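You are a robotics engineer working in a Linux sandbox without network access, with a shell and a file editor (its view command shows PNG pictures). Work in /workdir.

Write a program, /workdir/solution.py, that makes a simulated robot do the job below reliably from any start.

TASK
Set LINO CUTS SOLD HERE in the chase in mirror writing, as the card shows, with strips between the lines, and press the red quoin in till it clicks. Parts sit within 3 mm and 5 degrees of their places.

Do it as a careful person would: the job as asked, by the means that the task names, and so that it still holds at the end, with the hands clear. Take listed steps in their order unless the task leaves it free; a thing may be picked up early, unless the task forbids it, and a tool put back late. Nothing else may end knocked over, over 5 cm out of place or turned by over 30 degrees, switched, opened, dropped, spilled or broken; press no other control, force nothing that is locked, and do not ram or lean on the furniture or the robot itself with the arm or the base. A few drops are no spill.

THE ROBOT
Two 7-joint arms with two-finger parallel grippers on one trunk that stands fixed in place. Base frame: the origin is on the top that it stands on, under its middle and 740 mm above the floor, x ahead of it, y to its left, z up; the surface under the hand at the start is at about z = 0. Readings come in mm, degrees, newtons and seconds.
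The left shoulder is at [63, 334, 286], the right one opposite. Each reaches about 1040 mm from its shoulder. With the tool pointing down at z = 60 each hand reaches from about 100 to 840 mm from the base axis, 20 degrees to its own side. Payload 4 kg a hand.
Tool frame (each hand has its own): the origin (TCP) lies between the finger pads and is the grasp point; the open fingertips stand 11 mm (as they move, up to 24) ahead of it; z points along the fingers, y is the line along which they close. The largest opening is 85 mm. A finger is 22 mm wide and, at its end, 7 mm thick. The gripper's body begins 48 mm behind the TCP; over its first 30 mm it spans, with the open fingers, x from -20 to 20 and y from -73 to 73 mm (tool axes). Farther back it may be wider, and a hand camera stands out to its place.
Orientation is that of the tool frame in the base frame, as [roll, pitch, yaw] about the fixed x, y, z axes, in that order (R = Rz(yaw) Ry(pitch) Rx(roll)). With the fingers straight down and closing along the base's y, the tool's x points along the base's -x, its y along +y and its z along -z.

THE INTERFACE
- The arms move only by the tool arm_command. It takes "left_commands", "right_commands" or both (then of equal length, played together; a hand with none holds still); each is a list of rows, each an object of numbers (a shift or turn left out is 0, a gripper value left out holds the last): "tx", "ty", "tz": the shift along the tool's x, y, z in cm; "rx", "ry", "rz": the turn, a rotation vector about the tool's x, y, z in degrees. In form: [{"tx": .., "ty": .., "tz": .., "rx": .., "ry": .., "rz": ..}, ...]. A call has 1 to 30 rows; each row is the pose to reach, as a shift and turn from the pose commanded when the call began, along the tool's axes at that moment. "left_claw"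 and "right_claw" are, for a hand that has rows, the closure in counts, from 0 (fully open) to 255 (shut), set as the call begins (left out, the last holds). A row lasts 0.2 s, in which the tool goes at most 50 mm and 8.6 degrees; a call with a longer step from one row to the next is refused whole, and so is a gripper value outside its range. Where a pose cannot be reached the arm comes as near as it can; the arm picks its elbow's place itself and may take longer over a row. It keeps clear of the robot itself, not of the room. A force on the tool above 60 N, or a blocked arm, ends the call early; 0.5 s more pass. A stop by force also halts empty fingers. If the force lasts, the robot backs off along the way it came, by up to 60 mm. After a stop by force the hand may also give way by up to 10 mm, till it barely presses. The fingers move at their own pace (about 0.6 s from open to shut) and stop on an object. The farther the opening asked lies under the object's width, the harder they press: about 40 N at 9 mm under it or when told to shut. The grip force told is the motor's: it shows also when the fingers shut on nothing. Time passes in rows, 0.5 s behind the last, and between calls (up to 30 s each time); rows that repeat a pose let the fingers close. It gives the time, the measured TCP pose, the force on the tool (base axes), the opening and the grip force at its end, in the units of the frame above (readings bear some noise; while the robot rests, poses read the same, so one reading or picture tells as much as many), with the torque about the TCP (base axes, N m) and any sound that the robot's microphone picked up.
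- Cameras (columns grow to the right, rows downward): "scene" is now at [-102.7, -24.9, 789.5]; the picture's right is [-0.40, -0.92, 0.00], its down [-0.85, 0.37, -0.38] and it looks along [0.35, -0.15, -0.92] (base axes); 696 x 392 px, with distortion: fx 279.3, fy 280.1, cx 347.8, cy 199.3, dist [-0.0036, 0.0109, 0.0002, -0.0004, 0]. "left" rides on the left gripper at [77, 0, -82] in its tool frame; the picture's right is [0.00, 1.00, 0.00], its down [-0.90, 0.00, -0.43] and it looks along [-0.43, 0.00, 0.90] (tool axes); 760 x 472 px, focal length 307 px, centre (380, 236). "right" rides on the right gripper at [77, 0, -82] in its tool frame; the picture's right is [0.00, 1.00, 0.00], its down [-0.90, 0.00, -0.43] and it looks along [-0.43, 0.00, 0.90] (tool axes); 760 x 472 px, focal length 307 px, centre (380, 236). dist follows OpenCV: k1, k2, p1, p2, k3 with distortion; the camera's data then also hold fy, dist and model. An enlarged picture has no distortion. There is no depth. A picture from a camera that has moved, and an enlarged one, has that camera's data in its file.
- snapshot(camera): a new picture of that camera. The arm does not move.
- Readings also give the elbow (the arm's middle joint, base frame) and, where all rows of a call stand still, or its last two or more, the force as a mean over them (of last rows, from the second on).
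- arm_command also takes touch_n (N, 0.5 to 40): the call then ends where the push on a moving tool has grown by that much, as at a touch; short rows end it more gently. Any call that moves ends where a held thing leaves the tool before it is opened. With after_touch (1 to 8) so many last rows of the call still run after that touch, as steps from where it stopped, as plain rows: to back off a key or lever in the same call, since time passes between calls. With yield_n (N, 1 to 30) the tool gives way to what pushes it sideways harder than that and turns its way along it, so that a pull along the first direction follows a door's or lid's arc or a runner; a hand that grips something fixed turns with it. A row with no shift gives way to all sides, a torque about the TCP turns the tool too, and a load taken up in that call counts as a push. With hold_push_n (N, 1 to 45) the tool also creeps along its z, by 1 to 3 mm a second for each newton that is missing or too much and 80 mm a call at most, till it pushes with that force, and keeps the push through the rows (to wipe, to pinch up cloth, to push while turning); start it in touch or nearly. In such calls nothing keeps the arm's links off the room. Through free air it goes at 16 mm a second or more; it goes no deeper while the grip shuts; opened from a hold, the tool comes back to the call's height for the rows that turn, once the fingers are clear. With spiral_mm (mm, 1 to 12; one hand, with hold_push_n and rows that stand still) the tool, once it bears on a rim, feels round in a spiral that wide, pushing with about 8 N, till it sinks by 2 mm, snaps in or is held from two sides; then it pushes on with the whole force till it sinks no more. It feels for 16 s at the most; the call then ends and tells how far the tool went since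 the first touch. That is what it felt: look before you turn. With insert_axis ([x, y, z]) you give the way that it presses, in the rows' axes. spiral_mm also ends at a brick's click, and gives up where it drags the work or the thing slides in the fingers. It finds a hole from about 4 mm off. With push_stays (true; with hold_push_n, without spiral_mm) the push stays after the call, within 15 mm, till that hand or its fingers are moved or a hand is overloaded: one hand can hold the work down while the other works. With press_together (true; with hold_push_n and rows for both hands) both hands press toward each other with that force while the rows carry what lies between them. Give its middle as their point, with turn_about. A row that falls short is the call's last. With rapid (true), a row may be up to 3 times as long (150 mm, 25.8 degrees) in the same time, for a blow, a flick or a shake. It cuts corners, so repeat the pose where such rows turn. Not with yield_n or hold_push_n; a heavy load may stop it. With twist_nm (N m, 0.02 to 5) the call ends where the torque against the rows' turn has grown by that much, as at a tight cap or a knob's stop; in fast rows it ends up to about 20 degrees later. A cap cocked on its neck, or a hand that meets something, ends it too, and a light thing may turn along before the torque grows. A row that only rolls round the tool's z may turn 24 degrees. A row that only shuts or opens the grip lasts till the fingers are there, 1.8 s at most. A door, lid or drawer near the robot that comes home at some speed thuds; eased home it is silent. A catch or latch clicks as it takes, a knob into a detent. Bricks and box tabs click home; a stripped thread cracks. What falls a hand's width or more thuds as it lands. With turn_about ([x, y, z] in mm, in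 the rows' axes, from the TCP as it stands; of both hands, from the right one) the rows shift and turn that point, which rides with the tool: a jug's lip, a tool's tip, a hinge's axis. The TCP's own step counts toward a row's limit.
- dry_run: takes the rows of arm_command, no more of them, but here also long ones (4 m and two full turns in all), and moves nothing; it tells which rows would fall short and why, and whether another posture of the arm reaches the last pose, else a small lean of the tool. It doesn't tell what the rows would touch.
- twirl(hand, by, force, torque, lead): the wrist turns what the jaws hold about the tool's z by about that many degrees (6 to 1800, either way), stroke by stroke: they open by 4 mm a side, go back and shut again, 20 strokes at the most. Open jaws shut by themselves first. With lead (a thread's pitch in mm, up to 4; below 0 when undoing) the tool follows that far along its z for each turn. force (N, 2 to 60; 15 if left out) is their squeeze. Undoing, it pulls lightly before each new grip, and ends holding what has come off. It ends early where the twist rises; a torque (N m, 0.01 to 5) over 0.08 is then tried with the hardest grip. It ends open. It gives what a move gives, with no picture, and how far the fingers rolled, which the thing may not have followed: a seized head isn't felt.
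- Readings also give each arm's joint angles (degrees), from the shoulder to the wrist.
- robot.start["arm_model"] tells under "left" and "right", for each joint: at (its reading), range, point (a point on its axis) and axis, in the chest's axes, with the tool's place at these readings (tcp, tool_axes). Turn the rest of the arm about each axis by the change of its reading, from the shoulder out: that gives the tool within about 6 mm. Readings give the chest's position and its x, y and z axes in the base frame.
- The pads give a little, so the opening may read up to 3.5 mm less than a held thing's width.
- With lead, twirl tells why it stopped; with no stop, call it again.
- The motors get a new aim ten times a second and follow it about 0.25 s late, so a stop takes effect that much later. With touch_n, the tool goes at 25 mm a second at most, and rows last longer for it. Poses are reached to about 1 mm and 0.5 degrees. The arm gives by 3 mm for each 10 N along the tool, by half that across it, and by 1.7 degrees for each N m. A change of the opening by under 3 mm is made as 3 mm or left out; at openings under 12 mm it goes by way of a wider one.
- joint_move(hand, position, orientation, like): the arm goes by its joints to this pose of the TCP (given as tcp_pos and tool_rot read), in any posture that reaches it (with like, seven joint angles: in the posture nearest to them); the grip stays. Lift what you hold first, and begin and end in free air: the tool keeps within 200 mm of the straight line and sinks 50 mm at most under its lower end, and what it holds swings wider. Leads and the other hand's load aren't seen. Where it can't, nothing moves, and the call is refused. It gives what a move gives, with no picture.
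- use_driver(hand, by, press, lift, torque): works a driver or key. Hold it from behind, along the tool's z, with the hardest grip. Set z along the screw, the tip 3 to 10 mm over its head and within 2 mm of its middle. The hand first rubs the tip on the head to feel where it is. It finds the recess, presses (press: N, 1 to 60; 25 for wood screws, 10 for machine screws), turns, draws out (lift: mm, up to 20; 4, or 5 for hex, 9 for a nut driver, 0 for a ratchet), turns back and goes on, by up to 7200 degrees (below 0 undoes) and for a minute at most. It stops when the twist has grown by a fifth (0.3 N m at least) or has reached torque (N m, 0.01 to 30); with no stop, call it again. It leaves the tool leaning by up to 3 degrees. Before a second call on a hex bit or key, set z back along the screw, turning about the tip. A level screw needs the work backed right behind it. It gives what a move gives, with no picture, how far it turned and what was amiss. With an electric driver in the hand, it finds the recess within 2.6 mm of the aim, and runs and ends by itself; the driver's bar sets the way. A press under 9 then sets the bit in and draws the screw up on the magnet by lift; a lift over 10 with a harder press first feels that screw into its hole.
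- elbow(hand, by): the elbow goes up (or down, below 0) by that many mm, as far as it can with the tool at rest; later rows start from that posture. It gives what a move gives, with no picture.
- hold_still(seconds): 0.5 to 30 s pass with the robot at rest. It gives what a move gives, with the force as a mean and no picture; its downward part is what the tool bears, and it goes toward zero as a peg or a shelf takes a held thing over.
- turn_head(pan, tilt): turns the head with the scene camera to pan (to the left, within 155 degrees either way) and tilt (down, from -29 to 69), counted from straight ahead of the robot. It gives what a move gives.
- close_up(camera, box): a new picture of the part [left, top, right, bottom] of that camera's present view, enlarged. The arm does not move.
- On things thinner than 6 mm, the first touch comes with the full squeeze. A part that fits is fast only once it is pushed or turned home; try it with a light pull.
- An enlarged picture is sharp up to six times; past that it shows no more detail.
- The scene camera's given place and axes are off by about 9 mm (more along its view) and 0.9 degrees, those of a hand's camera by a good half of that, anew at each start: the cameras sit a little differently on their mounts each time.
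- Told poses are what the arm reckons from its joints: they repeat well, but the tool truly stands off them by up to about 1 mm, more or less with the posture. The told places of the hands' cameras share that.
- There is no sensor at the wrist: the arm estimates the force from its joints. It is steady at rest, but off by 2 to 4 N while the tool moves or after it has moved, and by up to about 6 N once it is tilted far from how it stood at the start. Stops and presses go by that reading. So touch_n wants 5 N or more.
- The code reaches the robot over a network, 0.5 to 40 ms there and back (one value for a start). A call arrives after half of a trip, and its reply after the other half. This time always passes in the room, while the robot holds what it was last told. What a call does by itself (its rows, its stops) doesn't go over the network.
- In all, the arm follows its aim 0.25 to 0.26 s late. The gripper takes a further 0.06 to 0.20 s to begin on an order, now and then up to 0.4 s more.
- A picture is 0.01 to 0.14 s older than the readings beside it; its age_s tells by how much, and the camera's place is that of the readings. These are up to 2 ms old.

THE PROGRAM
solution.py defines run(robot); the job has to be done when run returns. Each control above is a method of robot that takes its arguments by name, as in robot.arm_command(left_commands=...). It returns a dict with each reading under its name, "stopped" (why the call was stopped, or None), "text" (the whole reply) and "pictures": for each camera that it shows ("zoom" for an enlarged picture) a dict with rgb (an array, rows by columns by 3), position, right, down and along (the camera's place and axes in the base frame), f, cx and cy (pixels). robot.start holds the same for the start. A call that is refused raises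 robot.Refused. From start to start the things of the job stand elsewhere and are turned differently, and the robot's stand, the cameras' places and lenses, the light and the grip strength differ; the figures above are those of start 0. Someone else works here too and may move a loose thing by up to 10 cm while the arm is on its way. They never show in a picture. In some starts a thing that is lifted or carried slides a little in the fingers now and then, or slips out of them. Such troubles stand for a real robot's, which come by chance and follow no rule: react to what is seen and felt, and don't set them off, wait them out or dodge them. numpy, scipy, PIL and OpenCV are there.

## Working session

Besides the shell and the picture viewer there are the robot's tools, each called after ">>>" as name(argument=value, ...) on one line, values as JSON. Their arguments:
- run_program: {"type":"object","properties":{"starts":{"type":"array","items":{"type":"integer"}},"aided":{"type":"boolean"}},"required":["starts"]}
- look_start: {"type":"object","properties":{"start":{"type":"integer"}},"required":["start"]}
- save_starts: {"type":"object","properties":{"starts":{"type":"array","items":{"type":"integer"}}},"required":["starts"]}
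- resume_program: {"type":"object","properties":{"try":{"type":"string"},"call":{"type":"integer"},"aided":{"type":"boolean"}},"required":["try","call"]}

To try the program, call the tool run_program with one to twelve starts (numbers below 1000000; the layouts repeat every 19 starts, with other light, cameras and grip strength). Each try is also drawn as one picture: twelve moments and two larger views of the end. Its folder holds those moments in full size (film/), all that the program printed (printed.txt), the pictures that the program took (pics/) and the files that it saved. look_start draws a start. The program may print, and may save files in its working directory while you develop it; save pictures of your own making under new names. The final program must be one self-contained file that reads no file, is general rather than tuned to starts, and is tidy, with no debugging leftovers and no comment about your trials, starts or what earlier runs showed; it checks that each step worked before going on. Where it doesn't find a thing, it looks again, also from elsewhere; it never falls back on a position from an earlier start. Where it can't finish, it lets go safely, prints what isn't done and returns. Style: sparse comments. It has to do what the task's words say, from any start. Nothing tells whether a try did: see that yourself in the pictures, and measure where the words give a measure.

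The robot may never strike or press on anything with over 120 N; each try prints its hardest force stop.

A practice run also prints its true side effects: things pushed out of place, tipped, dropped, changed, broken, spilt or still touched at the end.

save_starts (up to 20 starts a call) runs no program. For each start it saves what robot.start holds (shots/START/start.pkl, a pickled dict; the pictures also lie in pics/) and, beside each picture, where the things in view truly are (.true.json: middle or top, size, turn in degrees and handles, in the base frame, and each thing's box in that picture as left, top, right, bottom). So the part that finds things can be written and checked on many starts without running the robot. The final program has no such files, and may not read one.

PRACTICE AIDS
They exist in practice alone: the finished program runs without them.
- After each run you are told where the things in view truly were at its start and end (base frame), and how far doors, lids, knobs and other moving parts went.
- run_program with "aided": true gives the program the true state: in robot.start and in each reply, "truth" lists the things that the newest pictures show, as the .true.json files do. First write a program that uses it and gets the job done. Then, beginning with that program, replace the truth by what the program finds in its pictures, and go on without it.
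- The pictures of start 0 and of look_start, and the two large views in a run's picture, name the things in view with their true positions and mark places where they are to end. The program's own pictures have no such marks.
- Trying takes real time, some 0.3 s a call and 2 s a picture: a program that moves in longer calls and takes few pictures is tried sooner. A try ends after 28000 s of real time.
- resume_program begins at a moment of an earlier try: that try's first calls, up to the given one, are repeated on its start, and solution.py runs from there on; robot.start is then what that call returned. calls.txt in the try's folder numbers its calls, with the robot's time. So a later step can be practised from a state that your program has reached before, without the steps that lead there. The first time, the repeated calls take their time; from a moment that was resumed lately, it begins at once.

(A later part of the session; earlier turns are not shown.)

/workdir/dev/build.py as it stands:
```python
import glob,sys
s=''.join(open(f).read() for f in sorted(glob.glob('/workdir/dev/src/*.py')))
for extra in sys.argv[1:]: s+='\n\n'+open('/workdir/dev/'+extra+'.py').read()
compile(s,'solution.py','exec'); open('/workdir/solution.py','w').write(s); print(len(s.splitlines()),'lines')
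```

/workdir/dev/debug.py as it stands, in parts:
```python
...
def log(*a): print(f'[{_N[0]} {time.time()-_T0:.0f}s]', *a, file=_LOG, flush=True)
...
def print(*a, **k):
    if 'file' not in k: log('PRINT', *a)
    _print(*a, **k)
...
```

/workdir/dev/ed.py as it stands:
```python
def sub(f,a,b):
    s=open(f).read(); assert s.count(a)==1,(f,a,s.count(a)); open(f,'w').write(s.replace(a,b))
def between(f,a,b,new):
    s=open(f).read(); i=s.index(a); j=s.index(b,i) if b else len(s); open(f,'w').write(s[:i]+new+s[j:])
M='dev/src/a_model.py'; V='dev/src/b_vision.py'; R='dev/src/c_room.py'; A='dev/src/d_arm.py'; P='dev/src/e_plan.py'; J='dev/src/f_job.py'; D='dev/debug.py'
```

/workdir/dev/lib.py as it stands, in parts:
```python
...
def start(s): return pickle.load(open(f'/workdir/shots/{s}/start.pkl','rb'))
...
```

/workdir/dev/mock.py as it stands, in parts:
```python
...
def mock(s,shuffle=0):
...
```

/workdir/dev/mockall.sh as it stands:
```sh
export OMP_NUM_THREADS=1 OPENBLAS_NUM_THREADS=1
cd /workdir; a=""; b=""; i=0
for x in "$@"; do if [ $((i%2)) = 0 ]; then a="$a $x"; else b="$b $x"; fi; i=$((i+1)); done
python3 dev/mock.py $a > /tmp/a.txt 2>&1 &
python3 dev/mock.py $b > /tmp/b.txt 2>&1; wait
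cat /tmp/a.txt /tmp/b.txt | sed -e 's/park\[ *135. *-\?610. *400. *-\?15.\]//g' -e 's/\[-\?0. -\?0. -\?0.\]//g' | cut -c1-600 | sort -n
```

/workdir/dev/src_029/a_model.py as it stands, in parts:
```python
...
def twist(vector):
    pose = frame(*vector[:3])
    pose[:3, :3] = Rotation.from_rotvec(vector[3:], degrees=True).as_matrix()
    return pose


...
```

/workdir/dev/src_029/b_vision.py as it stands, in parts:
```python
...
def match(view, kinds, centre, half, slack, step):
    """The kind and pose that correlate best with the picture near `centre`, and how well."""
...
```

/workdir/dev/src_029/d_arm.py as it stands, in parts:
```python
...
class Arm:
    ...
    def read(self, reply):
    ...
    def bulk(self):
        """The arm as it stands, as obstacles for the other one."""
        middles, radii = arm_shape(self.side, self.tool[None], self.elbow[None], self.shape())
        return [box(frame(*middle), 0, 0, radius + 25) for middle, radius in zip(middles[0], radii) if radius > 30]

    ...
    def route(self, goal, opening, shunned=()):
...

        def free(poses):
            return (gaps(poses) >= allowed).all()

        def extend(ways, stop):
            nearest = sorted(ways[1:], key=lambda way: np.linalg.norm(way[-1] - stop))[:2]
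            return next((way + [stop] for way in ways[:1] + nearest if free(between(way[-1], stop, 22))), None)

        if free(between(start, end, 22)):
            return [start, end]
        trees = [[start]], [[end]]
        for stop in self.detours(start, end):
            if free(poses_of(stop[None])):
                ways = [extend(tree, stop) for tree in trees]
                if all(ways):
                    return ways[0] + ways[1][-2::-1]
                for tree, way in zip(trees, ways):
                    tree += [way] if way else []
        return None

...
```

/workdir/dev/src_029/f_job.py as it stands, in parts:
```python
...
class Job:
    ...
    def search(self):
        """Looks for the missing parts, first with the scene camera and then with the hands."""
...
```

```bash
cd /workdir; python3 - <<'E'
exec(open('dev/ed.py').read())
sub(D,"zip(middles[0], radii) if radius > 30]","zip(middles[0], radii) if radius > 0]")
E
grep -n "Trying" runs/029_start126/log.txt; n=$(grep -n "quoin slipped" runs/029_start126/log.txt | head -1 | cut -d: -f1); sed -n "$((n-14)),$((n+110))p" runs/029_start126/log.txt | cut -c1-190 | grep -v "SET [A-Z]"
```

```text
200:[196 269s] PRINT Trying again: the C slipped out of the fingers.
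600:[570 748s] PRINT Trying again: the H slipped out of the fingers.
851:[800 1060s] PRINT Trying again: the quoin slipped out of the fingers.
907:[847 1127s] PRINT Trying again: the quoin slipped out of the fingers.
[787 1042s] put_down 
[788 1044s]     r 5  [782.1, 61.6, 84.1] [-179.9, -30.2, 21.9] F [1.7, 0.3, 0.1] gap 12.0 q [ 35  64  13  50 -11  38  -3] 
[789 1045s]     r 5  [689.0, -55.1, 128.7] [-179.4, -25.6, 20.7] F [0.3, -1.6, -1.0] gap 12.0 q [ 30  44  10  81 -13  30   7] 
[790 1047s]     r 5  [585.7, -184.6, 178.6] [-179.3, -20.4, 19.4] F [1.6, 0.6, -0.4] gap 12.0 q [ 19  27   8 101 -12  32  16] 
[791 1049s]     r 5  [482.4, -314.1, 226.7] [-179.2, -15.4, 18.4] F [0.7, 0.5, 0.2] gap 12.0 q [  5  11   8 112 -12  43  30] 
[792 1050s]     r 5  [378.7, -442.8, 277.1] [-179.0, -10.6, 17.3] F [0.1, 0.6, -0.7] gap 12.0 q [-10   1  18 113 -10  60  49] 
[793 1051s]     r 5  [275.6, -573.2, 326.4] [-179.4, -5.5, 15.9] F [-0.1, -1.2, -1.2] gap 12.0 q [-23   1  31 103  -6  76  72] 
[794 1053s]     r 5  [173.9, -702.7, 376.1] [-179.7, -0.7, 14.9] F [0.3, 0.3, -0.9] gap 12.0 q [-39  12  44  83  -9  89  98] 
[795 1054s]     elbow [-39  12  44  83  -9  88  98] [173.8, -702.4, 375.9] 
[796 1056s]     r 5  [193.4, -608.6, 335.9] [-175.8, 1.9, 35.4] F [-0.6, 0.8, -1.1] gap 12.0 q [-28   2  36  99   1  83  99] 
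[797 1057s]     r 5  [235.9, -453.3, 270.2] [-168.8, -0.7, 65.0] F [-0.4, -0.8, -1.1] gap 12.0 q [-13  -2  20 117   2  76  98] 
[798 1058s]     r 4  [270.3, -330.1, 219.1] [-165.5, -7.8, 87.2] F [-1.1, -0.3, -2.1] gap 12.0 q [ -2   5   8 122  -7  69 102] 
[799 1059s]     r 4  [304.7, -206.8, 166.1] [-165.9, -16.8, 109.6] F [-1.2, -1.8, -2.1] gap 12.0 q [  8  19  -4 118 -15  61 110] 
[800 1060s]     r 4  [339.4, -83.3, 115.0] [-172.5, -26.0, 133.7] F [-0.5, -0.4, 1.0] gap 0.0 q [ 15  35 -12 106 -18  57 121] {'stopped': 'stopped in row 4 (right hand): the held thing left 
[800 1060s] PRINT Trying again: the quoin slipped out of the fingers.
[800 1060s] take_stock 
[800 1060s] empty_hand 
[801 1061s]     elbow [ 15  35 -12 106 -18  57 121] [339.4, -83.3, 114.9] 
[802 1062s]     r 5  [321.7, -147.8, 142.3] [-162.1, -16.7, 102.0] F [-1.4, -0.3, 0.1] gap 0.0 q [ 15  26  -3 113 -19  59  99] 
[803 1063s]     r 5  [301.6, -220.3, 172.1] [-159.0, -3.9, 69.7] F [-1.8, -0.5, 0.6] gap 0.0 q [ 14  17   7 119 -17  62  73] 
[804 1064s]     r 5  [280.6, -291.7, 202.7] [-163.7, 7.2, 37.3] F [0.9, 0.7, 0.1] gap 0.0 q [ 12   9  16 122 -11  66  46] 
[805 1065s]     r 5  [261.8, -363.9, 232.9] [-171.8, 12.6, 3.3] F [-0.3, -0.3, -0.7] gap 0.0 q [  7   2  23 122  -5  71  21] 
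[806 1066s]     r 5  [241.7, -435.8, 262.6] [179.6, 12.1, -31.9] F [0.4, 0.0, 0.2] gap 0.0 q [  0  -2  30 118   1  75  -2] 
[807 1067s]     r 5  [221.7, -507.8, 292.9] [174.6, 7.0, -66.4] F [-1.0, -0.9, -0.7] gap 0.0 q [ -8  -3  36 112   4  78 -24] 
[808 1068s]     r 4  [205.4, -565.5, 317.3] [174.0, 2.7, -93.4] F [0.2, 0.0, 0.3] gap 0.0 q [-14  -1  41 106   4  81 -39] 
[809 1070s]     r 4  [189.9, -623.2, 340.8] [175.7, 0.0, -120.5] F [0.1, -0.2, -0.3] gap 0.0 q [-21   4  47  97   0  83 -52] 
[810 1070s]     r 4  [173.4, -680.3, 365.2] [178.6, -0.9, -147.8] F [-0.2, -0.9, -1.4] gap 0.0 q [-24  11  58  88  -8  87 -65] 
[811 1071s]     elbow [-24  11  58  88  -8  87 -65] [173.9, -680.3, 364.9] 
[812 1072s]     r 4  [163.6, -716.2, 379.6] [-179.8, 0.2, -164.9] F [-0.5, 2.0, 0.4] gap 0.0 q [-31  16  62  82 -15  90 -74] 
[813 1072s]     elbow [-38  14  50  81 -11  90 -78] [163.6, -716.2, 379.8] 
[814 1073s] look_around scene
[817 1077s] identify_stray quoin [ 289.  -132.5   12. ]
[817 1077s] identify_stray -> quoin [ 308.5 -140.9   11.   -38. ] slant 90.0
[817 1077s] identify_stray quoin [478.  -84.5  12. ]
[817 1077s] look_around -> 1 quoin(308,-141,-38,z11,s90) unclear [[478.0, -84.0]]
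[818 1079s]     r 17 {'right_claw': 1} [291.4, -473.5, 299.1] [176.1, 3.3, -48.9] F [-0.5, 1.0, -0.2] gap 85.1 q [ -8  -1  21 109   3  76 -21] 
[819 1081s]     r 17 {'right_claw': 1} [423.5, -224.3, 216.4] [-170.5, 3.6, 71.4] F [-0.5, 0.1, -0.3] gap 85.1 q [ 9 22 -8 97  0 70 55] 
[820 1083s]     r 17 {'right_claw': 1} [542.5, 2.8, 140.6] [-179.9, -15.1, 179.8] F [0.2, 0.0, -0.1] gap 85.1 q [ 20  60 -33  48  18  90 137] 
[821 1084s]     elbow [ 27  57 -10  48   0  88 146] [542.7, 3.1, 141.3] 
[822 1084s] look_around right
[823 1086s] look_around -> 1 quoin(308,-141,-38,z11,s90) unclear []
[823 1086s] take_stock -> done 19
[823 1086s] survey quoin [ 304.79 -145.61   11.  ] slant 90
[824 1087s]     r 10 {'right_claw': 1} [323.6, -145.6, 109.7] [179.8, 0.1, -180.0] F [-0.2, -0.3, 0.3] gap 85.1 q [ 27  21 -10 126   6  34 139] 
[826 1089s]     r 6 {'right_claw': 1} [297.6, -143.5, 110.6] [179.7, 14.9, 165.1] F [-0.4, 0.0, 1.7] gap 85.1 q [ 67  16  18 137  23  22  95] 
[828 1091s]     r 18 {'right_claw': 1} [303.0, -148.0, 110.9] [-179.4, -5.6, 48.9] F [-0.4, 0.2, 0.7] gap 85.1 q [ 59  17  30 134 -24  28  39] 
[829 1093s]     r 18 {'right_claw': 1} [309.3, -152.8, 110.9] [-179.8, 14.9, -59.9] F [-1.1, 0.4, -0.8] gap 85.1 q [ 59  26  51 130 -48  50 -33] 
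[830 1094s]     elbow [ 45  22  31 130 -40  42 -43] [309.2, -152.4, 110.8] 
[832 1096s]     r 11 {'right_claw': 1} [308.9, -144.5, 110.9] [179.5, 7.8, 3.1] F [0.5, -0.8, -1.1] gap 85.1 q [ 49  24  21 122 -16  44 -14] 
[833 1097s]     r 11 {'right_claw': 1} [308.7, -138.3, 110.7] [179.9, 14.9, 59.9] F [-1.4, -1.1, -1.5] gap 85.1 q [ 50  28  10 115   0  52  20] 
[834 1106s] survey -> quoin [ 304.24 -143.71   11.25] slant 103 z [-0.59 -0.78 -0.22]
[834 1106s] fetch quoin
[835 1111s]     r 11  [229.2, -457.3, 258.8] [177.3, 5.9, 34.9] F [-0.4, 0.2, -0.9] gap 85.1 q [ 23 -16  39 126  17  68  43] 
[836 1112s]     elbow [  6 -13  27 126  13  67  50] [229.1, -457.4, 258.8] 
[837 1113s]     r 10  [163.1, -716.2, 379.5] [-180.0, 0.2, 15.1] F [-0.1, 0.5, -0.4] gap 85.1 q [-29  17  64  81 -15  91 107] 
[838 1113s]     elbow [-35  15  54  81 -12  90 103] [163.2, -715.8, 379.6] 
[839 1116s] approach right quoin [ 307.8 -139.    12.6  -36.8] tool [ 301. -159.   32.  145.   20.    5.] open 54
[840 1118s]     r 11 {'right_claw': 94} [240.1, -408.9, 210.9] [-169.9, 5.0, -12.4] F [-0.3, 0.2, -0.9] gap 53.2 q [ -4  -3  30 130  -7  61  26] 
[841 1119s]     r 10 {'right_claw': 94} [300.5, -158.4, 73.9] [-166.6, 15.9, -33.6] F [-1.3, -0.8, 0.8] gap 53.2 q [ 17  26   4 137 -53  29   1] 
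[842 1120s] approach -> True [ 307.8 -139.    12.6  -36.8] slant 102.9
[843 1120s]     r 3  [301.4, -159.3, 59.6] [-166.6, 16.0, -33.6] F [-0.6, 0.6, 1.3] gap 53.2 q [ 15  29   2 137 -58  26   6] 
[844 1121s]     r 8 {'touch_n': 8} [301.0, -159.0, 31.8] [-166.5, 15.9, -33.6] F [-0.3, -0.5, 3.1] gap 53.2 q [ 11  35  -3 138 -68  21  18] 
[845 1122s]     r 3 {'right_claw': 201} [300.9, -159.1, 32.0] [-166.5, 15.9, -33.6] F [-1.5, -2.6, 5.3] gap 30.0 q [ 11  34  -3 138 -68  21  18] 
[845 1122s] put_down 
[846 1124s]     r 5  [301.1, -158.8, 75.6] [-166.5, 15.9, -33.5] F [-0.2, -1.5, -2.1] gap 30.0 q [ 18  26   6 137 -53  29   2] 
[847 1127s]     r 20  [351.5, 1.1, 76.7] [179.7, 14.3, 56.9] F [-0.5, -0.4, -0.5] gap 18.4 q [53 43  6 90 -2 61  9] {'stopped': 'stopped in row 19 (right hand): the held thing left the tool;
[847 1127s] PRINT Trying again: the quoin slipped out of the fingers.
[847 1127s] take_stock 
[847 1127s] empty_hand 
[848 1127s]     r 2  [351.9, 0.7, 81.6] [179.7, 14.2, 56.7] F [0.1, 0.5, -0.5] gap 18.4 q [53 43  6 90 -2 61  9] 
[849 1129s]     r 13  [250.2, -387.8, 243.6] [177.3, 5.9, 34.2] F [-0.3, 0.2, -1.7] gap 18.4 q [ 27 -12  29 128  12  66  30] 
[850 1131s]     r 12  [164.0, -716.3, 379.9] [-179.8, 0.2, 15.0] F [0.4, -1.0, -1.1] gap 18.4 q [ 53 -25 102  81  24  93  67] 
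[851 1132s]     elbow [ 78 -13 149  81   7  89  86] [164.2, -715.9, 380.2] 
[852 1135s]     joint_move [-72  12   4  80   0  88  91] [163.1, -716.5, 379.9] 
[853 1136s] look_around scene
[856 1139s] identify_stray quoin [481.  -84.5  12. ]
[856 1139s]   SET quoin [ 0.  0. -0.] 0 NO
[856 1139s] identify_stray quoin [346.   -9.5  12. ]
[856 1139s] identify_stray -> quoin [333.5 -10.9  11.   50. ] slant 90.0
[856 1139s] look_around -> 1 quoin(334,-11,50,z11,s90) unclear [[481.0, -84.0]]
[857 1142s]     r 13 {'right_claw': 1} [319.1, -347.8, 255.4] [-179.9, -7.6, 14.8] F [0.7, -1.2, 0.8] gap 85.1 q [-48  -9 -34 124 -10  58  34] 
[858 1143s]     r 13 {'right_claw': 1} [462.4, -7.6, 140.1] [-180.0, -14.9, 14.8] F [0.1, 0.2, -1.0] gap 85.1 q [ 22  34 -31 101  39  42 -60] 
[859 1144s]     elbow [ 25  33 -26 101  34  40 -56] [462.3, -8.1, 140.3] 
[860 1145s] look_around right
[861 1146s] look_around -> 1 quoin(334,-11,50,z11,s90) unclear []
[861 1146s] take_stock -> done 19
[861 1146s] survey quoin [338.11 -14.71  11.  ] slant 90
[862 1147s]     elbow [ 32  31 -16 102  26  38 -49] [462.4, -8.1, 140.4] 
[863 1148s]     r 7 {'right_claw': 1} [296.9, -25.4, 101.6] [-179.9, -14.9, 14.8] F [0.6, 0.7, -0.4] gap 85.1 q [ 55  24  -6 126  35  24 -77] 
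[865 1149s]     r 6 {'right_claw': 1} [346.2, -12.4, 110.5] [-180.0, 14.9, 15.1] F [-1.5, -0.4, -0.2] gap 85.1 q [ 26  42 -28  92  11  63 -40] 
[866 1150s]     elbow [ 44  38   2  93  -9  62 -22] [345.9, -12.3, 110.9] 
[868 1152s]     r 11 {'right_claw': 1} [339.0, -10.7, 110.8] [179.6, 7.5, 78.2] F [-0.3, 1.3, -0.8] gap 85.1 q [ 45  34 -10 100  11  53  18] 
[869 1153s]     r 11 {'right_claw': 1} [332.6, -8.6, 110.3] [180.0, 14.9, 134.9] F [0.6, -0.5, 1.0] gap 85.1 q [ 48  34 -18 105  31  52  50] 
[871 1156s]     r 19 {'right_claw': 1} [334.4, -15.9, 111.0] [-179.0, -7.6, 11.4] F [0.9, 0.5, -1.1] gap 85.1 q [ 58  26   8 115   1  32 -40] 
[872 1158s]     r 19 {'right_claw': 1} [335.9, -22.1, 110.7] [180.0, 15.1, -104.9] F [-1.3, 0.2, 0.7] gap 85.1 q [  62   25   26  123  -44   29 -106] 
[873 1167s] survey -> quoin [337.27 -15.91  11.  ] slant 90 z [ 0.77 -0.64  0.  ]
[873 1167s] fetch quoin
[874 1173s]     r 15  [443.9, -436.1, 250.8] [-177.8, 7.0, -89.3] F [0.4, 1.2, 0.1] gap 85.1 q [ 12  19  44 100 -21  69 -50] 
[875 1174s]     elbow [  3  17  31 100 -17  68 -55] [444.0, -435.5, 251.5] 
[876 1175s]     r 14  [163.2, -716.0, 381.4] [-179.9, -0.1, -75.0] F [-0.6, 0.6, -0.8] gap 85.1 q [-39  14  48  81 -10  90  12] 
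[877 1177s] approach right quoin [332.7 -12.1  11.   50. ] tool [363. -38.  22. -40.  39.  46.] open 68
[878 1179s]     elbow [-39  14  48  81 -10  90  11] [163.5, -715.7, 381.4] 
[879 1179s]     r 5 {'right_claw': 52} [187.2, -633.3, 343.2] [178.5, 7.2, -49.1] F [-0.1, -0.2, -0.3] gap 68.4 q [-30   8  40  93  -1  87  21] 
[880 1180s]     r 5 {'right_claw': 52} [214.5, -541.3, 299.8] [-174.6, 14.6, -18.9] F [0.9, -0.5, -0.4] gap 68.4 q [-23   6  31 104   1  86  35] 
[881 1181s]     r 5 {'right_claw': 52} [241.7, -450.2, 256.6] [-162.0, 15.0, 11.6] F [-1.3, -0.8, 0.5] gap 68.4 q [-17   9  22 112  -4  83  50] 
[882 1182s]     r 5 {'right_claw': 52} [268.9, -358.4, 213.5] [-148.9, 6.1, 40.3] F [-2.7, -1.4, 1.1] gap 68.4 q [-12  17  12 115 -12  79  69] 
[883 1182s]     r 5 {'right_claw': 52} [296.0, -266.3, 171.6] [-141.9, -11.0, 63.6] F [-1.4, -1.7, 0.4] gap 68.4 q [ -9  28   0 114 -20  74  88] 
[884 1183s]     r 5 {'right_claw': 52} [323.0, -174.9, 128.3] [-142.5, -32.4, 85.3] F [-0.4, -3.8, 1.0] gap 68.4 q [ -6  42 -11 107 -25  71 109] 
[885 1183s]     elbow [ -7  42 -11 108 -25  71 109] [322.5, -175.1, 128.3] 
[886 1184s]     r 5 {'right_claw': 52} [350.1, -83.2, 85.6] [-159.6, -53.5, 114.9] F [-2.2, -4.1, 0.4] gap 68.4 q [ -4  57 -22  96 -27  68 130] 
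[887 1185s]     elbow [ 10  54   2  97 -41  78 144] [350.3, -83.6, 85.9] 
[888 1186s]     r 4 {'right_claw': 52} [363.4, -38.0, 63.8] [180.0, -60.2, 139.8] F [-1.4, -3.0, 0.5] gap 68.4 q [ 11  61  -4  90 -42  78 154] 
[889 1186s] approach -> True [332.7 -12.1  11.   50. ] slant 90.0
[890 1187s]     r 3  [364.1, -38.1, 50.2] [179.9, -60.1, 139.8] F [-2.3, -2.8, 0.3] gap 68.4 q [ 11  63  -4  89 -42  77 155] 
[891 1189s]     r 8 {'touch_n': 8} [363.5, -38.2, 22.1] [180.0, -59.9, 139.9] F [-2.3, -3.7, 0.7] gap 68.4 q [ 10  66  -4  88 -42  75 156] 
[892 1191s]     r 3 {'right_claw': 160} [363.2, -37.5, 21.9] [-179.9, -59.8, 140.0] F [-2.3, -2.1, 2.5] gap 44.1 q [ 11  66  -4  88 -42  75 156] 
[892 1191s] put_down Traceback (most recent call last):
  File "<stdin>", line 2, in <module>
  File "<string>", line 2, in sub
AssertionError: ('dev/debug.py', 'zip(middles[0], radii) if radius > 30]', 0)
```

```bash
cd /workdir; python3 - <<'E'
exec(open('dev/ed.py').read())
sub(A,"zip(middles[0], radii) if radius > 30]","zip(middles[0], radii) if radius > 0]")
E
cat > dev/carry.py <<'E'
import re,glob,sys,collections,numpy as np
stats=collections.defaultdict(lambda:[0,0]); highs=[]
for f in sorted(sum([glob.glob(f'/workdir/runs/{p}_*/log.txt') for p in sys.argv[1:]],[])):
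    L=open(f).read().splitlines(); cur=None; last=None
    for l in L:
        if m:=re.search(r'approach (left|right) (\w+) .* open (\d+)',l): kind=m[2]
        mm=re.match(r"\[(\d+) \d+s\]     ([lr]) (\d+) (\{.*?\})? \[(.*?)\] \[(.*?)\] F .* gap ([\d.]+)",l)
        if mm: last=(np.array(eval(mm[5])),float(mm[7]),int(mm[3]),mm[4])
        if re.search(r'\] (place \w+|put_down )$',l) and cur is None: cur=dict(kind=kind,how=l.split()[2],gap=round(last[1]),pts=[last[0]],rows=0,call=l.split()[0])
        elif cur and mm:
            cur['pts'].append(last[0]); cur['rows']+=last[2]
            if last[3] and 'claw' in last[3]: end='ok'
            elif 'held thing' in l or last[1]<cur['gap']-4: end='slip'
            else: continue
            k=(cur['kind'] if len(cur['kind'])>1 else 'letter',cur['how'],cur['gap'] if cur['kind']=='quoin' else 0)
            stats[k][0]+=1; stats[k][1]+=end=='slip'
            P=np.array(cur['pts']); z=P[:,2].max(); d=np.linalg.norm(np.diff(P,axis=0),axis=1).sum()
            highs.append((z,d,cur['rows'],end,f.split('/')[-2],cur['call'],cur['kind'],cur['how'],P[-1].round()))
            cur=None
for k,v in sorted(stats.items()): print(k,v)
z=np.array([h[0] for h in highs]); print('n',len(z),'z>130',(z>130).sum(),'z>200',(z>200).sum(),'z>300',(z>300).sum())
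for h in highs:
    if h[0]>200 or h[3]=='slip': print(round(h[0]),round(h[1]),*h[2:])
E
python3 dev/carry.py 028 029
```

```text
('letter', 'place', 0) [384, 4]
('letter', 'put_down', 0) [139, 5]
('quoin', 'place', 12) [24, 1]
('quoin', 'put_down', 12) [8, 2]
('quoin', 'put_down', 30) [3, 1]
('quoin', 'put_down', 31) [1, 0]
('quoin', 'put_down', 44) [15, 0]
('strip', 'place', 0) [72, 0]
('strip', 'put_down', 0) [6, 0]
n 652 z>130 76 z>200 35 z>300 20
258 534 77 ok 028_start100 [127 I place [ 391. -331.   43.]
79 161 17 slip 028_start100 [298 S place [ 346. -161.   79.]
75 42 5 slip 028_start100 [412 L put_down [ 248. -462.   75.]
89 142 23 slip 028_start100 [428 L put_down [ 345. -474.   89.]
215 564 57 ok 028_start100 [607 H put_down [ 352. -196.   33.]
140 143 23 slip 028_start100 [712 quoin put_down [ 434. -617.  140.]
80 315 39 slip 028_start101 [69 L place [393. 100.  54.]
340 1086 68 ok 028_start101 [273 S place [338. 169.  45.]
91 179 21 slip 028_start101 [554 quoin place [ 270. -106.   90.]
75 241 13 slip 028_start102 [419 D put_down [302. -24.  75.]
341 951 54 ok 028_start103 [673 quoin put_down [390.  42.  36.]
349 1715 82 ok 028_start104 [164 I put_down [395. -43.  32.]
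280 1353 73 ok 028_start104 [310 T put_down [409. -49.  32.]
370 1939 141 ok 028_start105 [112 N put_down [425. -50.  32.]
360 1828 81 ok 028_start107 [583 E put_down [373.   4.  32.]
76 42 5 slip 028_start108 [543 E put_down [ 124. -231.   76.]
289 1065 62 ok 028_start109 [389 O put_down [253. 271.  33.]
225 653 84 ok 028_start110 [545 E place [ 267. -113.   43.]
231 593 53 ok 028_start96 [214 U place [304. 108.  42.]
349 1714 82 ok 029_start104 [77 I put_down [396. -43.  32.]
281 1351 73 ok 029_start104 [221 T put_down [408. -51.  32.]
287 1498 84 ok 029_start104 [585 quoin put_down [384. -51.  42.]
376 1988 81 ok 029_start107 [348 L put_down [391.  -9.  27.]
360 1834 81 ok 029_start107 [509 E put_down [372.   3.  32.]
376 1877 76 ok 029_start107 [549 quoin put_down [357. -11.  42.]
235 1031 85 ok 029_start111 [328 S put_down [312.  25.  31.]
79 42 5 slip 029_start111 [551 E place [301.  27.  79.]
282 1412 74 ok 029_start112 [81 I put_down [382.  -5.  31.]
310 1466 92 ok 029_start112 [381 D put_down [376.  -3.  32.]
360 1959 87 ok 029_start112 [538 quoin put_down [350.  13.  43.]
312 937 92 ok 029_start113 [338 S put_down [ 432. -104.   32.]
327 1801 171 ok 029_start113 [499 S put_down [436. -94.  31.]
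288 1005 78 ok 029_start113 [738 R put_down [ 330. -187.   34.]
238 628 52 ok 029_start115 [238 U place [311.  76.  42.]
242 731 78 ok 029_start115 [363 O place [356.  81.  42.]
225 562 58 ok 029_start115 [455 E place [404.  77.  42.]
317 1574 79 ok 029_start116 [439 strip put_down [379. -27.  27.]
347 1716 82 ok 029_start123 [74 I put_down [397. -43.  30.]
280 1351 72 ok 029_start123 [252 T put_down [409. -50.  32.]
362 1917 88 ok 029_start123 [649 quoin put_down [363.  41.  38.]
73 363 29 slip 029_start126 [187 C put_down [376.  13.  46.]
79 111 18 slip 029_start126 [567 H place [373.  32.  78.]
368 1693 84 ok 029_start126 [641 H put_down [650. -66.  29.]
362 1833 82 ok 029_start126 [746 E put_down [374.   3.  33.]
376 1755 57 slip 029_start126 [787 quoin put_down [339. -83. 115.]
77 211 25 slip 029_start126 [845 quoin put_down [352.   1.  77.]
361 1585 84 ok 029_start126 [892 quoin put_down [ 650. -136.   44.]
```

```bash
cd /workdir; cat dev/mock.py
```

```text
# kinematic mock: checks that planning gets through every layout
exec(open('/workdir/dev/lib.py').read())
import os
class Fake:
    def __init__(s,st):
        s.start=st; s.Refused=KeyError; s.T={h:frame(*st[h+'_tcp_pos'],*st[h+'_tool_rot'][::-1]) for h in('left','right')}; s.gap=dict(left=85.,right=85.); s.rows=0; s.calls=0; s.hold=None
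    def reply(s):
        r=dict(stopped=None,heard='snap')
        for h,T in s.T.items():
            e,b,l,_=posture(h,T[None]); r.update({h+'_tcp_pos':T[:3,3],h+'_tool_rot':Rotation.from_matrix(T[:3,:3]).as_euler('xyz',degrees=True),h+'_finger_gap':s.gap[h],h+'_contact_force':[0,0,0],h+'_elbow':e[0],h+'_joint angles':[0]*6+[l[0]*(1 if h=='left' else -1)]})
        return r
    def arm_command(s,**k):
        h='left' if 'left_commands' in k else 'right'; rows=k[h+'_commands']; s.rows+=len(rows); s.calls+=1
        prev=np.eye(4)
        for r in rows:
            P=twist(np.array([r[x] for x in('tx','ty','tz','rx','ry','rz')])*[10,10,10,1,1,1]); d=untwist(relative(prev,P)); prev=P
            if np.linalg.norm(d[:3])>50 or np.linalg.norm(d[3:])>8.6: print('   TOO LONG',d)
        s.T[h]=s.T[h]@P
        if h+'_claw' in k: s.gap[h]=max(np.interp(-k[h+'_claw'],-np.array((255,220,190,160,100,0)),(0,11.2,22,32,52,85.2)),s.hold or 0)
        return s.reply()
    def elbow(s,**k): return s.reply()
    def turn_head(s,**k): return s.reply()
def parts_of(s):
    d=start(s); P=[Part(k,p) for k,p in truth(s) if k in SIZE]; Q=[]
    for p in P:
        if all(apart(p.pose,q.pose)>10 for q in Q): Q.append(p)
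    for h in('left','right'):
        p=d['pictures'][h]; g=white_balance(p['rgb'])
        if g is None: continue
        v=View(p,np.zeros(6),g); v.hide_fingers(frame(*d[h+'_tcp_pos'],*d[h+'_tool_rot'][::-1]),85)
        for n,q in spots(v,(np.array([-200,-850]),np.array([1100,850])),frame(5000)):
            x=identify(v,kinds_of(n),q)
            if x and all(apart(x.pose,q.pose)>20 for q in Q): Q.append(x)
    return Q
def world(s):
    f=f'/workdir/dev/world{s}.pkl'
    if not os.path.exists(f):
        d=start(s); p=d['pictures']['scene']; B={}; v=View(p,np.zeros(6),white_balance(p['rgb']),room_of(B))
        for n in BOARDS:
            b,sc=find_board(v,n)
            if sc>.45: B[n]=b
        pickle.dump((B,find_wall(v,B),table_outline(v),[(p.kind,p.pose) for p in parts_of(s)]),open(f,'wb'))
    return pickle.load(open(f,'rb'))
QUOIN=pickle.load(open('/workdir/dev/quoins.pkl','rb')) if os.path.exists('/workdir/dev/quoins.pkl') else {}
class Blind:
    def unscreened(s,p): return np.ones(1,bool)
def hook(job,slot): pass
def mock(s,shuffle=0):
    B,W,O,parts=world(s); rob=Fake(start(s)); rob.start=dict(rob.start,**rob.reply()); job=Job(rob); room=job.room; room.boards,room.wall,room.outline=B,W,O
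    room.chase=[x for k,x in truth(s) if k=='chase'][0]; room.chase=room.chase@frame(yaw=90)@frame(y=-16.3) if False else room.chase@frame(y=-16.3)
    rng=np.random.default_rng(shuffle)
    if shuffle: parts=[(k,p@frame(yaw=rng.uniform(0,360)*(k in WIDTH))) for k,p in parts]
    if s in QUOIN: parts=[p for p in parts if p[0]!='quoin']+[('quoin',frame(*QUOIN[s],0,rng.uniform(0,360)) if s!=17 else frame(770,178,0,3))]
    if shuffle%2 or s in QUOIN and s!=17: parts=[(k,p@stance(k,roll=90) if k=='quoin' else p) for k,p in parts]
    if shuffle>=10: parts=[(k,p@stances(k)[rng.integers(len(stances(k)))] if k!='quoin' and rng.random()<.3 else p) for k,p in parts]
    log=[]; t=time.time()
    for a in job.arms: b=a.tool; a.get_clear(); a.at_rest=a.bulk(); log.append(f'{(a.tool[:3,3]-b[:3,3]).round()}')
    for a in job.arms: a.park(); log.append(f'park{state_of(a.tool)[:4].round()}')
    if 'card' not in B: B['card']=frame(*{2:(842,190),9:(847,191),12:(806,182),17:(838,195)}[s])
    for a in job.arms:
        if room.off_wall(SHOULDER[a.side])>250:
            job.use(a); off=room.chase[:3,3]-SHOULDER[a.side]; out=np.degrees(np.arctan2(off[1],off[0]))
            n=sum(a.face(room.chase[:3,3],dd,out+tt) for tt,dd in ((50, 260), (120, 190), (180, 310), (240, 190), (310, 240))); a.calibrated=n>=3; log.append(f'cal{n}')
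    job.clear_hands(); room.doubt=14.; room.loose=[Part(k,p) for k,p in parts]
    job.missing=lambda: []; job.refresh=lambda v: list(room.loose); job.misplaced=lambda a,s:[]; job.see_chase=lambda v,s: room.chase; job.look_around=lambda c:None; job.find_chase_again=lambda:None
    for a in job.arms: a.camera.look=lambda:Blind(); a.see_held=lambda:None
    def tm(view):
        x,y=np.meshgrid(np.arange(-200,201)*5.+400,np.arange(-240,241)*5.); pts=np.dstack([x,y,0*x]); bare=np.zeros(x.shape,np.uint8)
        px=lambda p: np.round((np.asarray(p)[:,:2]-(-600,-1200))/5).astype(np.int32)
        cv2.fillConvexPoly(bare,px(O),1)
        rect=lambda P,a,b,c,d: cv2.fillConvexPoly(bare,px(apply(P,[(a,c,0),(b,c,0),(b,d,0),(a,d,0)])),0)
        rect(room.chase,-68,68,-112,142); rect(frame(),-400,90,-60,60)
        for h in SHOULDER.values(): rect(frame(*h[:2]),-150,120,-70,70)
        for n,b in B.items(): rect(b,-BOARDS[n][0]/2,BOARDS[n][0]/2,0,400)
        for p in room.loose: rect(p.pose,-SIZE[p.kind][0]/2,SIZE[p.kind][0]/2,-15,15)
        return bare,pts
    globals()['table_map']=tm; job.scene.look=lambda:None
    pick=job.pick
    def pk(a,g):
        rob.hold=g.width; pick(a,g); rob.hold=None; lean=np.linalg.norm(state_of(a.tool)[4:]); log.append(a.side[0].lower()+g.part.kind[0]+(f'/{lean:.0f}' if lean>1 else ''))
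    job.pick=pk
    globals()['print']=lambda *a: log.append('<'+' '.join(map(str,a))+'>')
    job.take_stock=job.empty_hand; job.survey=lambda p: (setattr(p,"sure",True),log.append("survey"))
    for slot in job.slots:
        if not any(p.kind==slot.kind for p in room.loose): room.done.append(slot); log.append('-'); continue
        job.remaining=lambda: [x for x in job.slots[job.slots.index(slot):] if x not in room.done]
        try:
            room.doubt=14.
            for _ in range(12):
                if slot not in room.done:
                    try: job.advance(slot)
                    except Trouble as e: log.append(f'<{e}>'); job.empty_hand()
            if slot not in room.done: raise Lost('loop')
        except Lost as e: log.append(f'!!!{e} {[p.pose[:2,3].round() for p in room.loose if p.kind==slot.kind]}'); room.done.append(slot); hook(job,slot); room.loose=[p for p in room.loose if p not in [p for p in room.loose if p.kind==slot.kind][:1]]; job.left.held=job.right.held=None
    del globals()['print']
    print(s,' '.join(log),f'| rows {rob.rows} calls {rob.calls} cpu {time.time()-t:.0f}',flush=True)
if __name__=='__main__':
    for a in sys.argv[1:]:
        s,_,sh=a.partition(':')
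        try: mock(int(s),int(sh or 0))
        except Trouble as e: globals().pop('print',0); print(s,'TROUBLE',e)
```

```bash
cd /workdir; python3 - <<'E'
s=open('dev/mock.py').read()
s=s.replace("        s.T[h]=s.T[h]@P\n","        if s.carry(h):\n            pts=[s.T[h][:3,3]]+[(s.T[h]@twist(np.array([r[x] for x in('tx','ty','tz','rx','ry','rz')])*[10,10,10,1,1,1]))[:3,3] for r in rows]; pts=np.array(pts)\n            s.len+=np.linalg.norm(np.diff(pts,axis=0),axis=1).sum(); s.high+=(pts[1:,2]>150).sum(); s.top=max(s.top,pts[:,2].max())\n        s.T[h]=s.T[h]@P\n")
s=s.replace("s.calls=0; s.hold=None","s.calls=0; s.hold=None; s.len=s.high=s.top=0; s.carry=lambda h:False")
s=s.replace("room=job.room; room.boards,","room=job.room; rob.carry=lambda h: getattr(job,h).held is not None; room.boards,")
s=s.replace("f'| rows {rob.rows} calls","f'| len {rob.len:.0f} high {rob.high} top {rob.top:.0f} rows {rob.rows} calls")
open('dev/mock.py','w').write(s)
E
head -20 dev/lib.py | cut -c1-200; python3 dev/build.py debug; time bash dev/mockall.sh $(seq 0 18) | tee /tmp/before.txt | sed -E 's/ .*cal[0-9]//' | cut -c1-330
```

```text
import glob,pickle,json,time,sys
for _f in sorted(glob.glob('/workdir/dev/src/*.py')): exec(compile(open(_f).read(),_f,'exec'))
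View.__init__.__defaults__=(Room(),)
def room_of(B):
    r=Room(); r.boards=B; return r
np.set_printoptions(suppress=True,precision=2,linewidth=200)
def truth(s):
    th={}
    for c in ['scene','left','right']:
        for x in json.load(open(f'/workdir/shots/{s}/pics/000_{c}.true.json'))['things']: th[(x['name'],tuple(x['centre']))]=x
    return [(x['name'].split()[1].upper() if 'letter' in x['name'] else x['name'].split()[1],frame(*x['centre'][:2],0,x['yaw'])) for x in th.values()]
def start(s): return pickle.load(open(f'/workdir/shots/{s}/start.pkl','rb'))
def draw(im,view,pts,col=(0,0,255),s=1):
    for u,v in (view.project(pts)+.5)*s-.5: cv2.circle(im,(int(round(u*16)),int(round(v*16))),12,col,-1,cv2.LINE_AA,4)
def montage(ims,cols,name='a.png'):
    H=max(i.shape[0] for i in ims);W=max(i.shape[1] for i in ims)
    ims=[np.pad(i,((0,H-i.shape[0]),(0,W-i.shape[1]),(0,0))) for i in ims]
    while len(ims)%cols: ims.append(ims[0]*0)
    cv2.imwrite('/workdir/pics/'+name,np.vstack([np.hstack(ims[k:k+cols]) for k in range(0,len(ims),cols)]))
def loadpic(path):
1995 lines
0 lL/10 lL lI/10 lI rN/10 rN lO ls rC rU lT rS rs rS rO rO rL/20 rL rD rs - lE lR lE rq | len 13013 high 3 top 162 rows 3036 calls 339 cpu 36
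1 rL rI lN lO ls rC/22 rC lU rT/10 rT rS rs rS/10 rS rO rL rD ls lH lE - - lq/30 lq | len 9543 high 17 top 238 rows 2810 calls 323 cpu 32
2 rL/20 rL rI rN rO rs rC rU rT rS rs rs rS rO/50 rO rL/20 rL rD rs/10 rs - rE rR - - | len 9074 high 0 top 96 rows 2464 calls 304 cpu 23
3 - - rN rO/20 lO ls lC lU rT lS ls lS/20 lS rO/10 lO - rD ls lH/10 lH lE lR - rq survey lq/45 lq | len 10396 high 109 top 261 rows 2969 calls 352 cpu 68
4 rL lI lN rO ls lC/10 lC lU rT rS ls rS/10 lS rO lO rL/10 lL lD ls/10 ls - lE lR - rq lq | len 12816 high 15 top 162 rows 3238 calls 350 cpu 47
5 rL - rN rO rs rC/10 rC lU - lS ls lS rO lO rL/10 lL - rs ls rH/10 lH rE lE lR - rq lq | len 10536 high 44 top 273 rows 3020 calls 345 cpu 58
6 rL rI lN lO ls lC/10 lC lU rT lS rs rS/10 rS rO lL lD ls rH rE - - rq | len 10750 high 0 top 131 rows 2694 calls 300 cpu 27
7 rL rI lN lO rs lC rU/10 rU rT rS rs rS lO/30 rO lL rD/10 rD ls - rE - - lq/30 lq | len 12293 high 39 top 259 rows 2947 calls 341 cpu 35
8 lL/10 lL rO/14 rI/14 rI rN/10 rN rO ls lC lU rT/20 rT rS ls lS lO/40 lO - rD ls lH lE lR - lq/45 lq | len 13386 high 76 top 344 rows 3193 calls 379 cpu 66
9 rL rI/20 rI rN rO rs rC rC rU rT/20 rT rS rs rS/10 rS rO/60 rO rL rD rs - rE - - rq/22 rq | len 15114 high 125 top 380 rows 2713 calls 331 cpu 29
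10 rL rI lN lN lO ls lC rU lT/10 lT lS rs rS lO/20 rO rL/20 rL rD ls - - - - lq/30 lq | len 11944 high 111 top 380 rows 2992 calls 349 cpu 45
11 rL rI rN rO rs rC rU lT/10 lT lS ls rS/10 lS rO/20 lO lL lD rs - rE - - lq/45 lq | len 9939 high 48 top 224 rows 2697 calls 310 cpu 36
12 rL rI/20 rI rN rO rs rC rU rT rS rs rS rO/30 rO rL/50 rL rD rs rH rE rR - - | len 11669 high 51 top 380 rows 2348 calls 309 cpu 29
13 rL rI lN rO rs lC/10 rC rU rT rS rs lS rO lL rD ls - rE lR - rq | len 9287 high 0 top 134 rows 2456 calls 335 cpu 17
14 lL lI lN rO rs rC lU lT rT rS rs lS lO lL/10 rL lD/10 rD rs - rE - - rq/6 | len 9609 high 0 top 103 rows 2771 calls 296 cpu 32
15 rL lI lN rO rs lC/10 lC lU lT rS rs rS lO/10 lO - lD ls lH rE/10 lE lR - lq/45 lq | len 12083 high 76 top 363 rows 2785 calls 338 cpu 48
16 rL lI rN rO rs lC lU lT lS ls - lO/10 rO rL rD rs rH rE lR - rq/30 rq | len 11082 high 16 top 175 rows 2694 calls 304 cpu 29
17 rL rI/20 rI rN rO rs rC rU rT/40 rT rS rs rS rO rL/20 rL rD/10 rD rs rH rE rR - rL/30 rq/31 rq | len 13185 high 66 top 380 rows 3069 calls 398 cpu 37
18 lL rI lN/20 lN rO rs lC/20 lC rU rT rS/20 rS rs lS/30 lS rO rL/10 rL rD rs lH lE - lE rq/45 lq | len 10996 high 44 top 380 rows 3051 calls 460 cpu 55
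real	6m30.561s
user	11m53.766s
sys	0m5.613s
```

```bash
cd /workdir; python3 - <<'E'
exec(open('dev/ed.py').read())
sub(A,"""        if free(between(start, end, 22)):
            return [start, end]
""","""        def tightened(way):
            \"\"\"Draws the stops of a high way down and in, so that what is carried cannot fall far.\"\"\"
            for _, index, axes in product(range(4), range(1, len(way) - 1), (1, np.eye(6)[2])):
                before, stop, after = way[index - 1:index + 2]
                if stop[2] > max(start[2], end[2]) + 15:
                    nearer = (stop + share * axes * ((before + after) / 2 - stop) for share in (0.7, 0.4, 0.15))
                    way[index] = next((new for new in nearer if free(between(before, new, 22))
                                       and free(between(new, after, 22))), stop)
            return way

        if free(between(start, end, 22)):
            return [start, end]
""")
sub(A,"""                    return ways[0] + ways[1][-2::-1]
""","""                    way = ways[0] + ways[1][-2::-1]
                    return tightened(way) if self.held else way
""")
E
time bash dev/mockall.sh $(seq 0 18) | tee /tmp/after.txt | sed -E 's/ .*cal[0-9]//' | cut -c1-330
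```

```text
0 lL/10 lL lI/10 lI rN/10 rN lO ls rC rU lT rS rs rS rO rO rL/20 rL rD rs - lE lR lE rq | len 12869 high 0 top 100 rows 3024 calls 337 cpu 38
1 rL rI lN lO ls rC/22 rC lU rT/10 rT rS rs rS/10 rS rO rL rD ls lH lE - - lq/30 lq | len 9094 high 0 top 94 rows 2794 calls 322 cpu 36
2 rL/20 rL rI rN rO rs rC rU rT rS rs rs rS rO/50 rO rL/20 rL rD rs/10 rs - rE rR - - | len 9072 high 0 top 93 rows 2464 calls 304 cpu 21
3 - - rN rO/20 lO ls lC lU rT lS ls lS/20 lS rO/10 lO - rD ls lH/10 lH lE lR - rq survey lq/45 lq | len 9508 high 20 top 209 rows 2865 calls 331 cpu 67
4 rL lI lN rO ls lC/10 lC lU rT rS ls rS/10 lS rO lO rL/10 lL lD ls/10 ls - lE lR - rq lq | len 12251 high 0 top 136 rows 3185 calls 347 cpu 43
5 rL - rN rO rs rC/10 rC lU - lS ls lS rO lO rL/10 lL - rs ls rH/10 lH rE lE lR - rq lq | len 10340 high 12 top 168 rows 3017 calls 344 cpu 51
6 rL rI lN lO ls lC/10 lC lU rT lS rs rS/10 rS rO lL lD ls rH rE - - rq | len 10567 high 0 top 92 rows 2679 calls 299 cpu 25
7 rL rI lN lO rs lC rU/10 rU rT rS rs rS lO/30 rO lL rD/10 rD ls - rE - - lq/30 lq | len 11798 high 0 top 112 rows 2911 calls 339 cpu 33
8 lL/10 lL rO/14 rI/14 rI rN/10 rN rO ls lC lU rT/20 rT rS ls lS lO/40 lO - rD ls lH lE lR - lq/45 lq | len 12177 high 0 top 122 rows 3148 calls 377 cpu 59
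9 rL rI/20 rI rN rO rs rC rC rU rT/20 rT rS rs rS/10 rS rO/60 rO rL rD rs - rE - - rq/22 rq | len 11562 high 3 top 155 rows 2608 calls 325 cpu 26
10 rL rI lN lN lO ls lC rU lT/10 lT lS rs rS lO/20 rO rL/20 rL rD ls - - - - lq/30 lq | len 10309 high 6 top 166 rows 2910 calls 322 cpu 42
11 rL rI rN rO rs rC rU lT/10 lT lS ls rS/10 lS rO/20 lO lL lD rs - rE - - lq/45 lq | len 9532 high 0 top 120 rows 2667 calls 309 cpu 35
12 rL rI/20 rI rN rO rs rC rU rT rS rs rS rO/30 rO rL/50 rL rD rs rH rE rR - - | len 10347 high 0 top 89 rows 2317 calls 303 cpu 26
13 rL rI lN rO rs lC/10 rC rU rT rS rs lS rO lL rD ls - rE lR - rq | len 9241 high 0 top 118 rows 2447 calls 336 cpu 17
14 lL lI lN rO rs rC lU lT rT rS rs lS lO lL/10 rL lD/10 rD rs - rE - - rq/6 | len 9568 high 0 top 97 rows 2764 calls 296 cpu 29
15 rL lI lN rO rs lC/10 lC lU lT rS rs rS lO/10 lO - lD ls lH rE/10 lE lR - lq/45 lq | len 11475 high 28 top 301 rows 2750 calls 332 cpu 46
16 rL lI rN rO rs lC lU lT lS ls - lO/10 rO rL rD rs rH rE lR - rq/30 rq | len 10941 high 0 top 91 rows 2690 calls 304 cpu 26
17 rL rI/20 rI rN rO rs rC rU rT/40 rT rS rs rS rO rL/20 rL rD/10 rD rs rH rE rR - rL/30 rq/31 rq | len 11800 high 0 top 93 rows 3017 calls 395 cpu 35
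18 lL rI lN/20 lN rO rs lC/20 lC rU rT rS/20 rS rs lS/30 lS rO rL/10 rL rD rs lH lE - lE rq/45 lq | len 10533 high 23 top 278 rows 3017 calls 454 cpu 51
real	6m0.088s
user	11m31.836s
sys	0m5.167s
```

```bash
cd /workdir; awk 'length>120' dev/src/*.py; python3 dev/build.py debug; cp -r dev/src dev/src_030
```

```text
2006 lines
```

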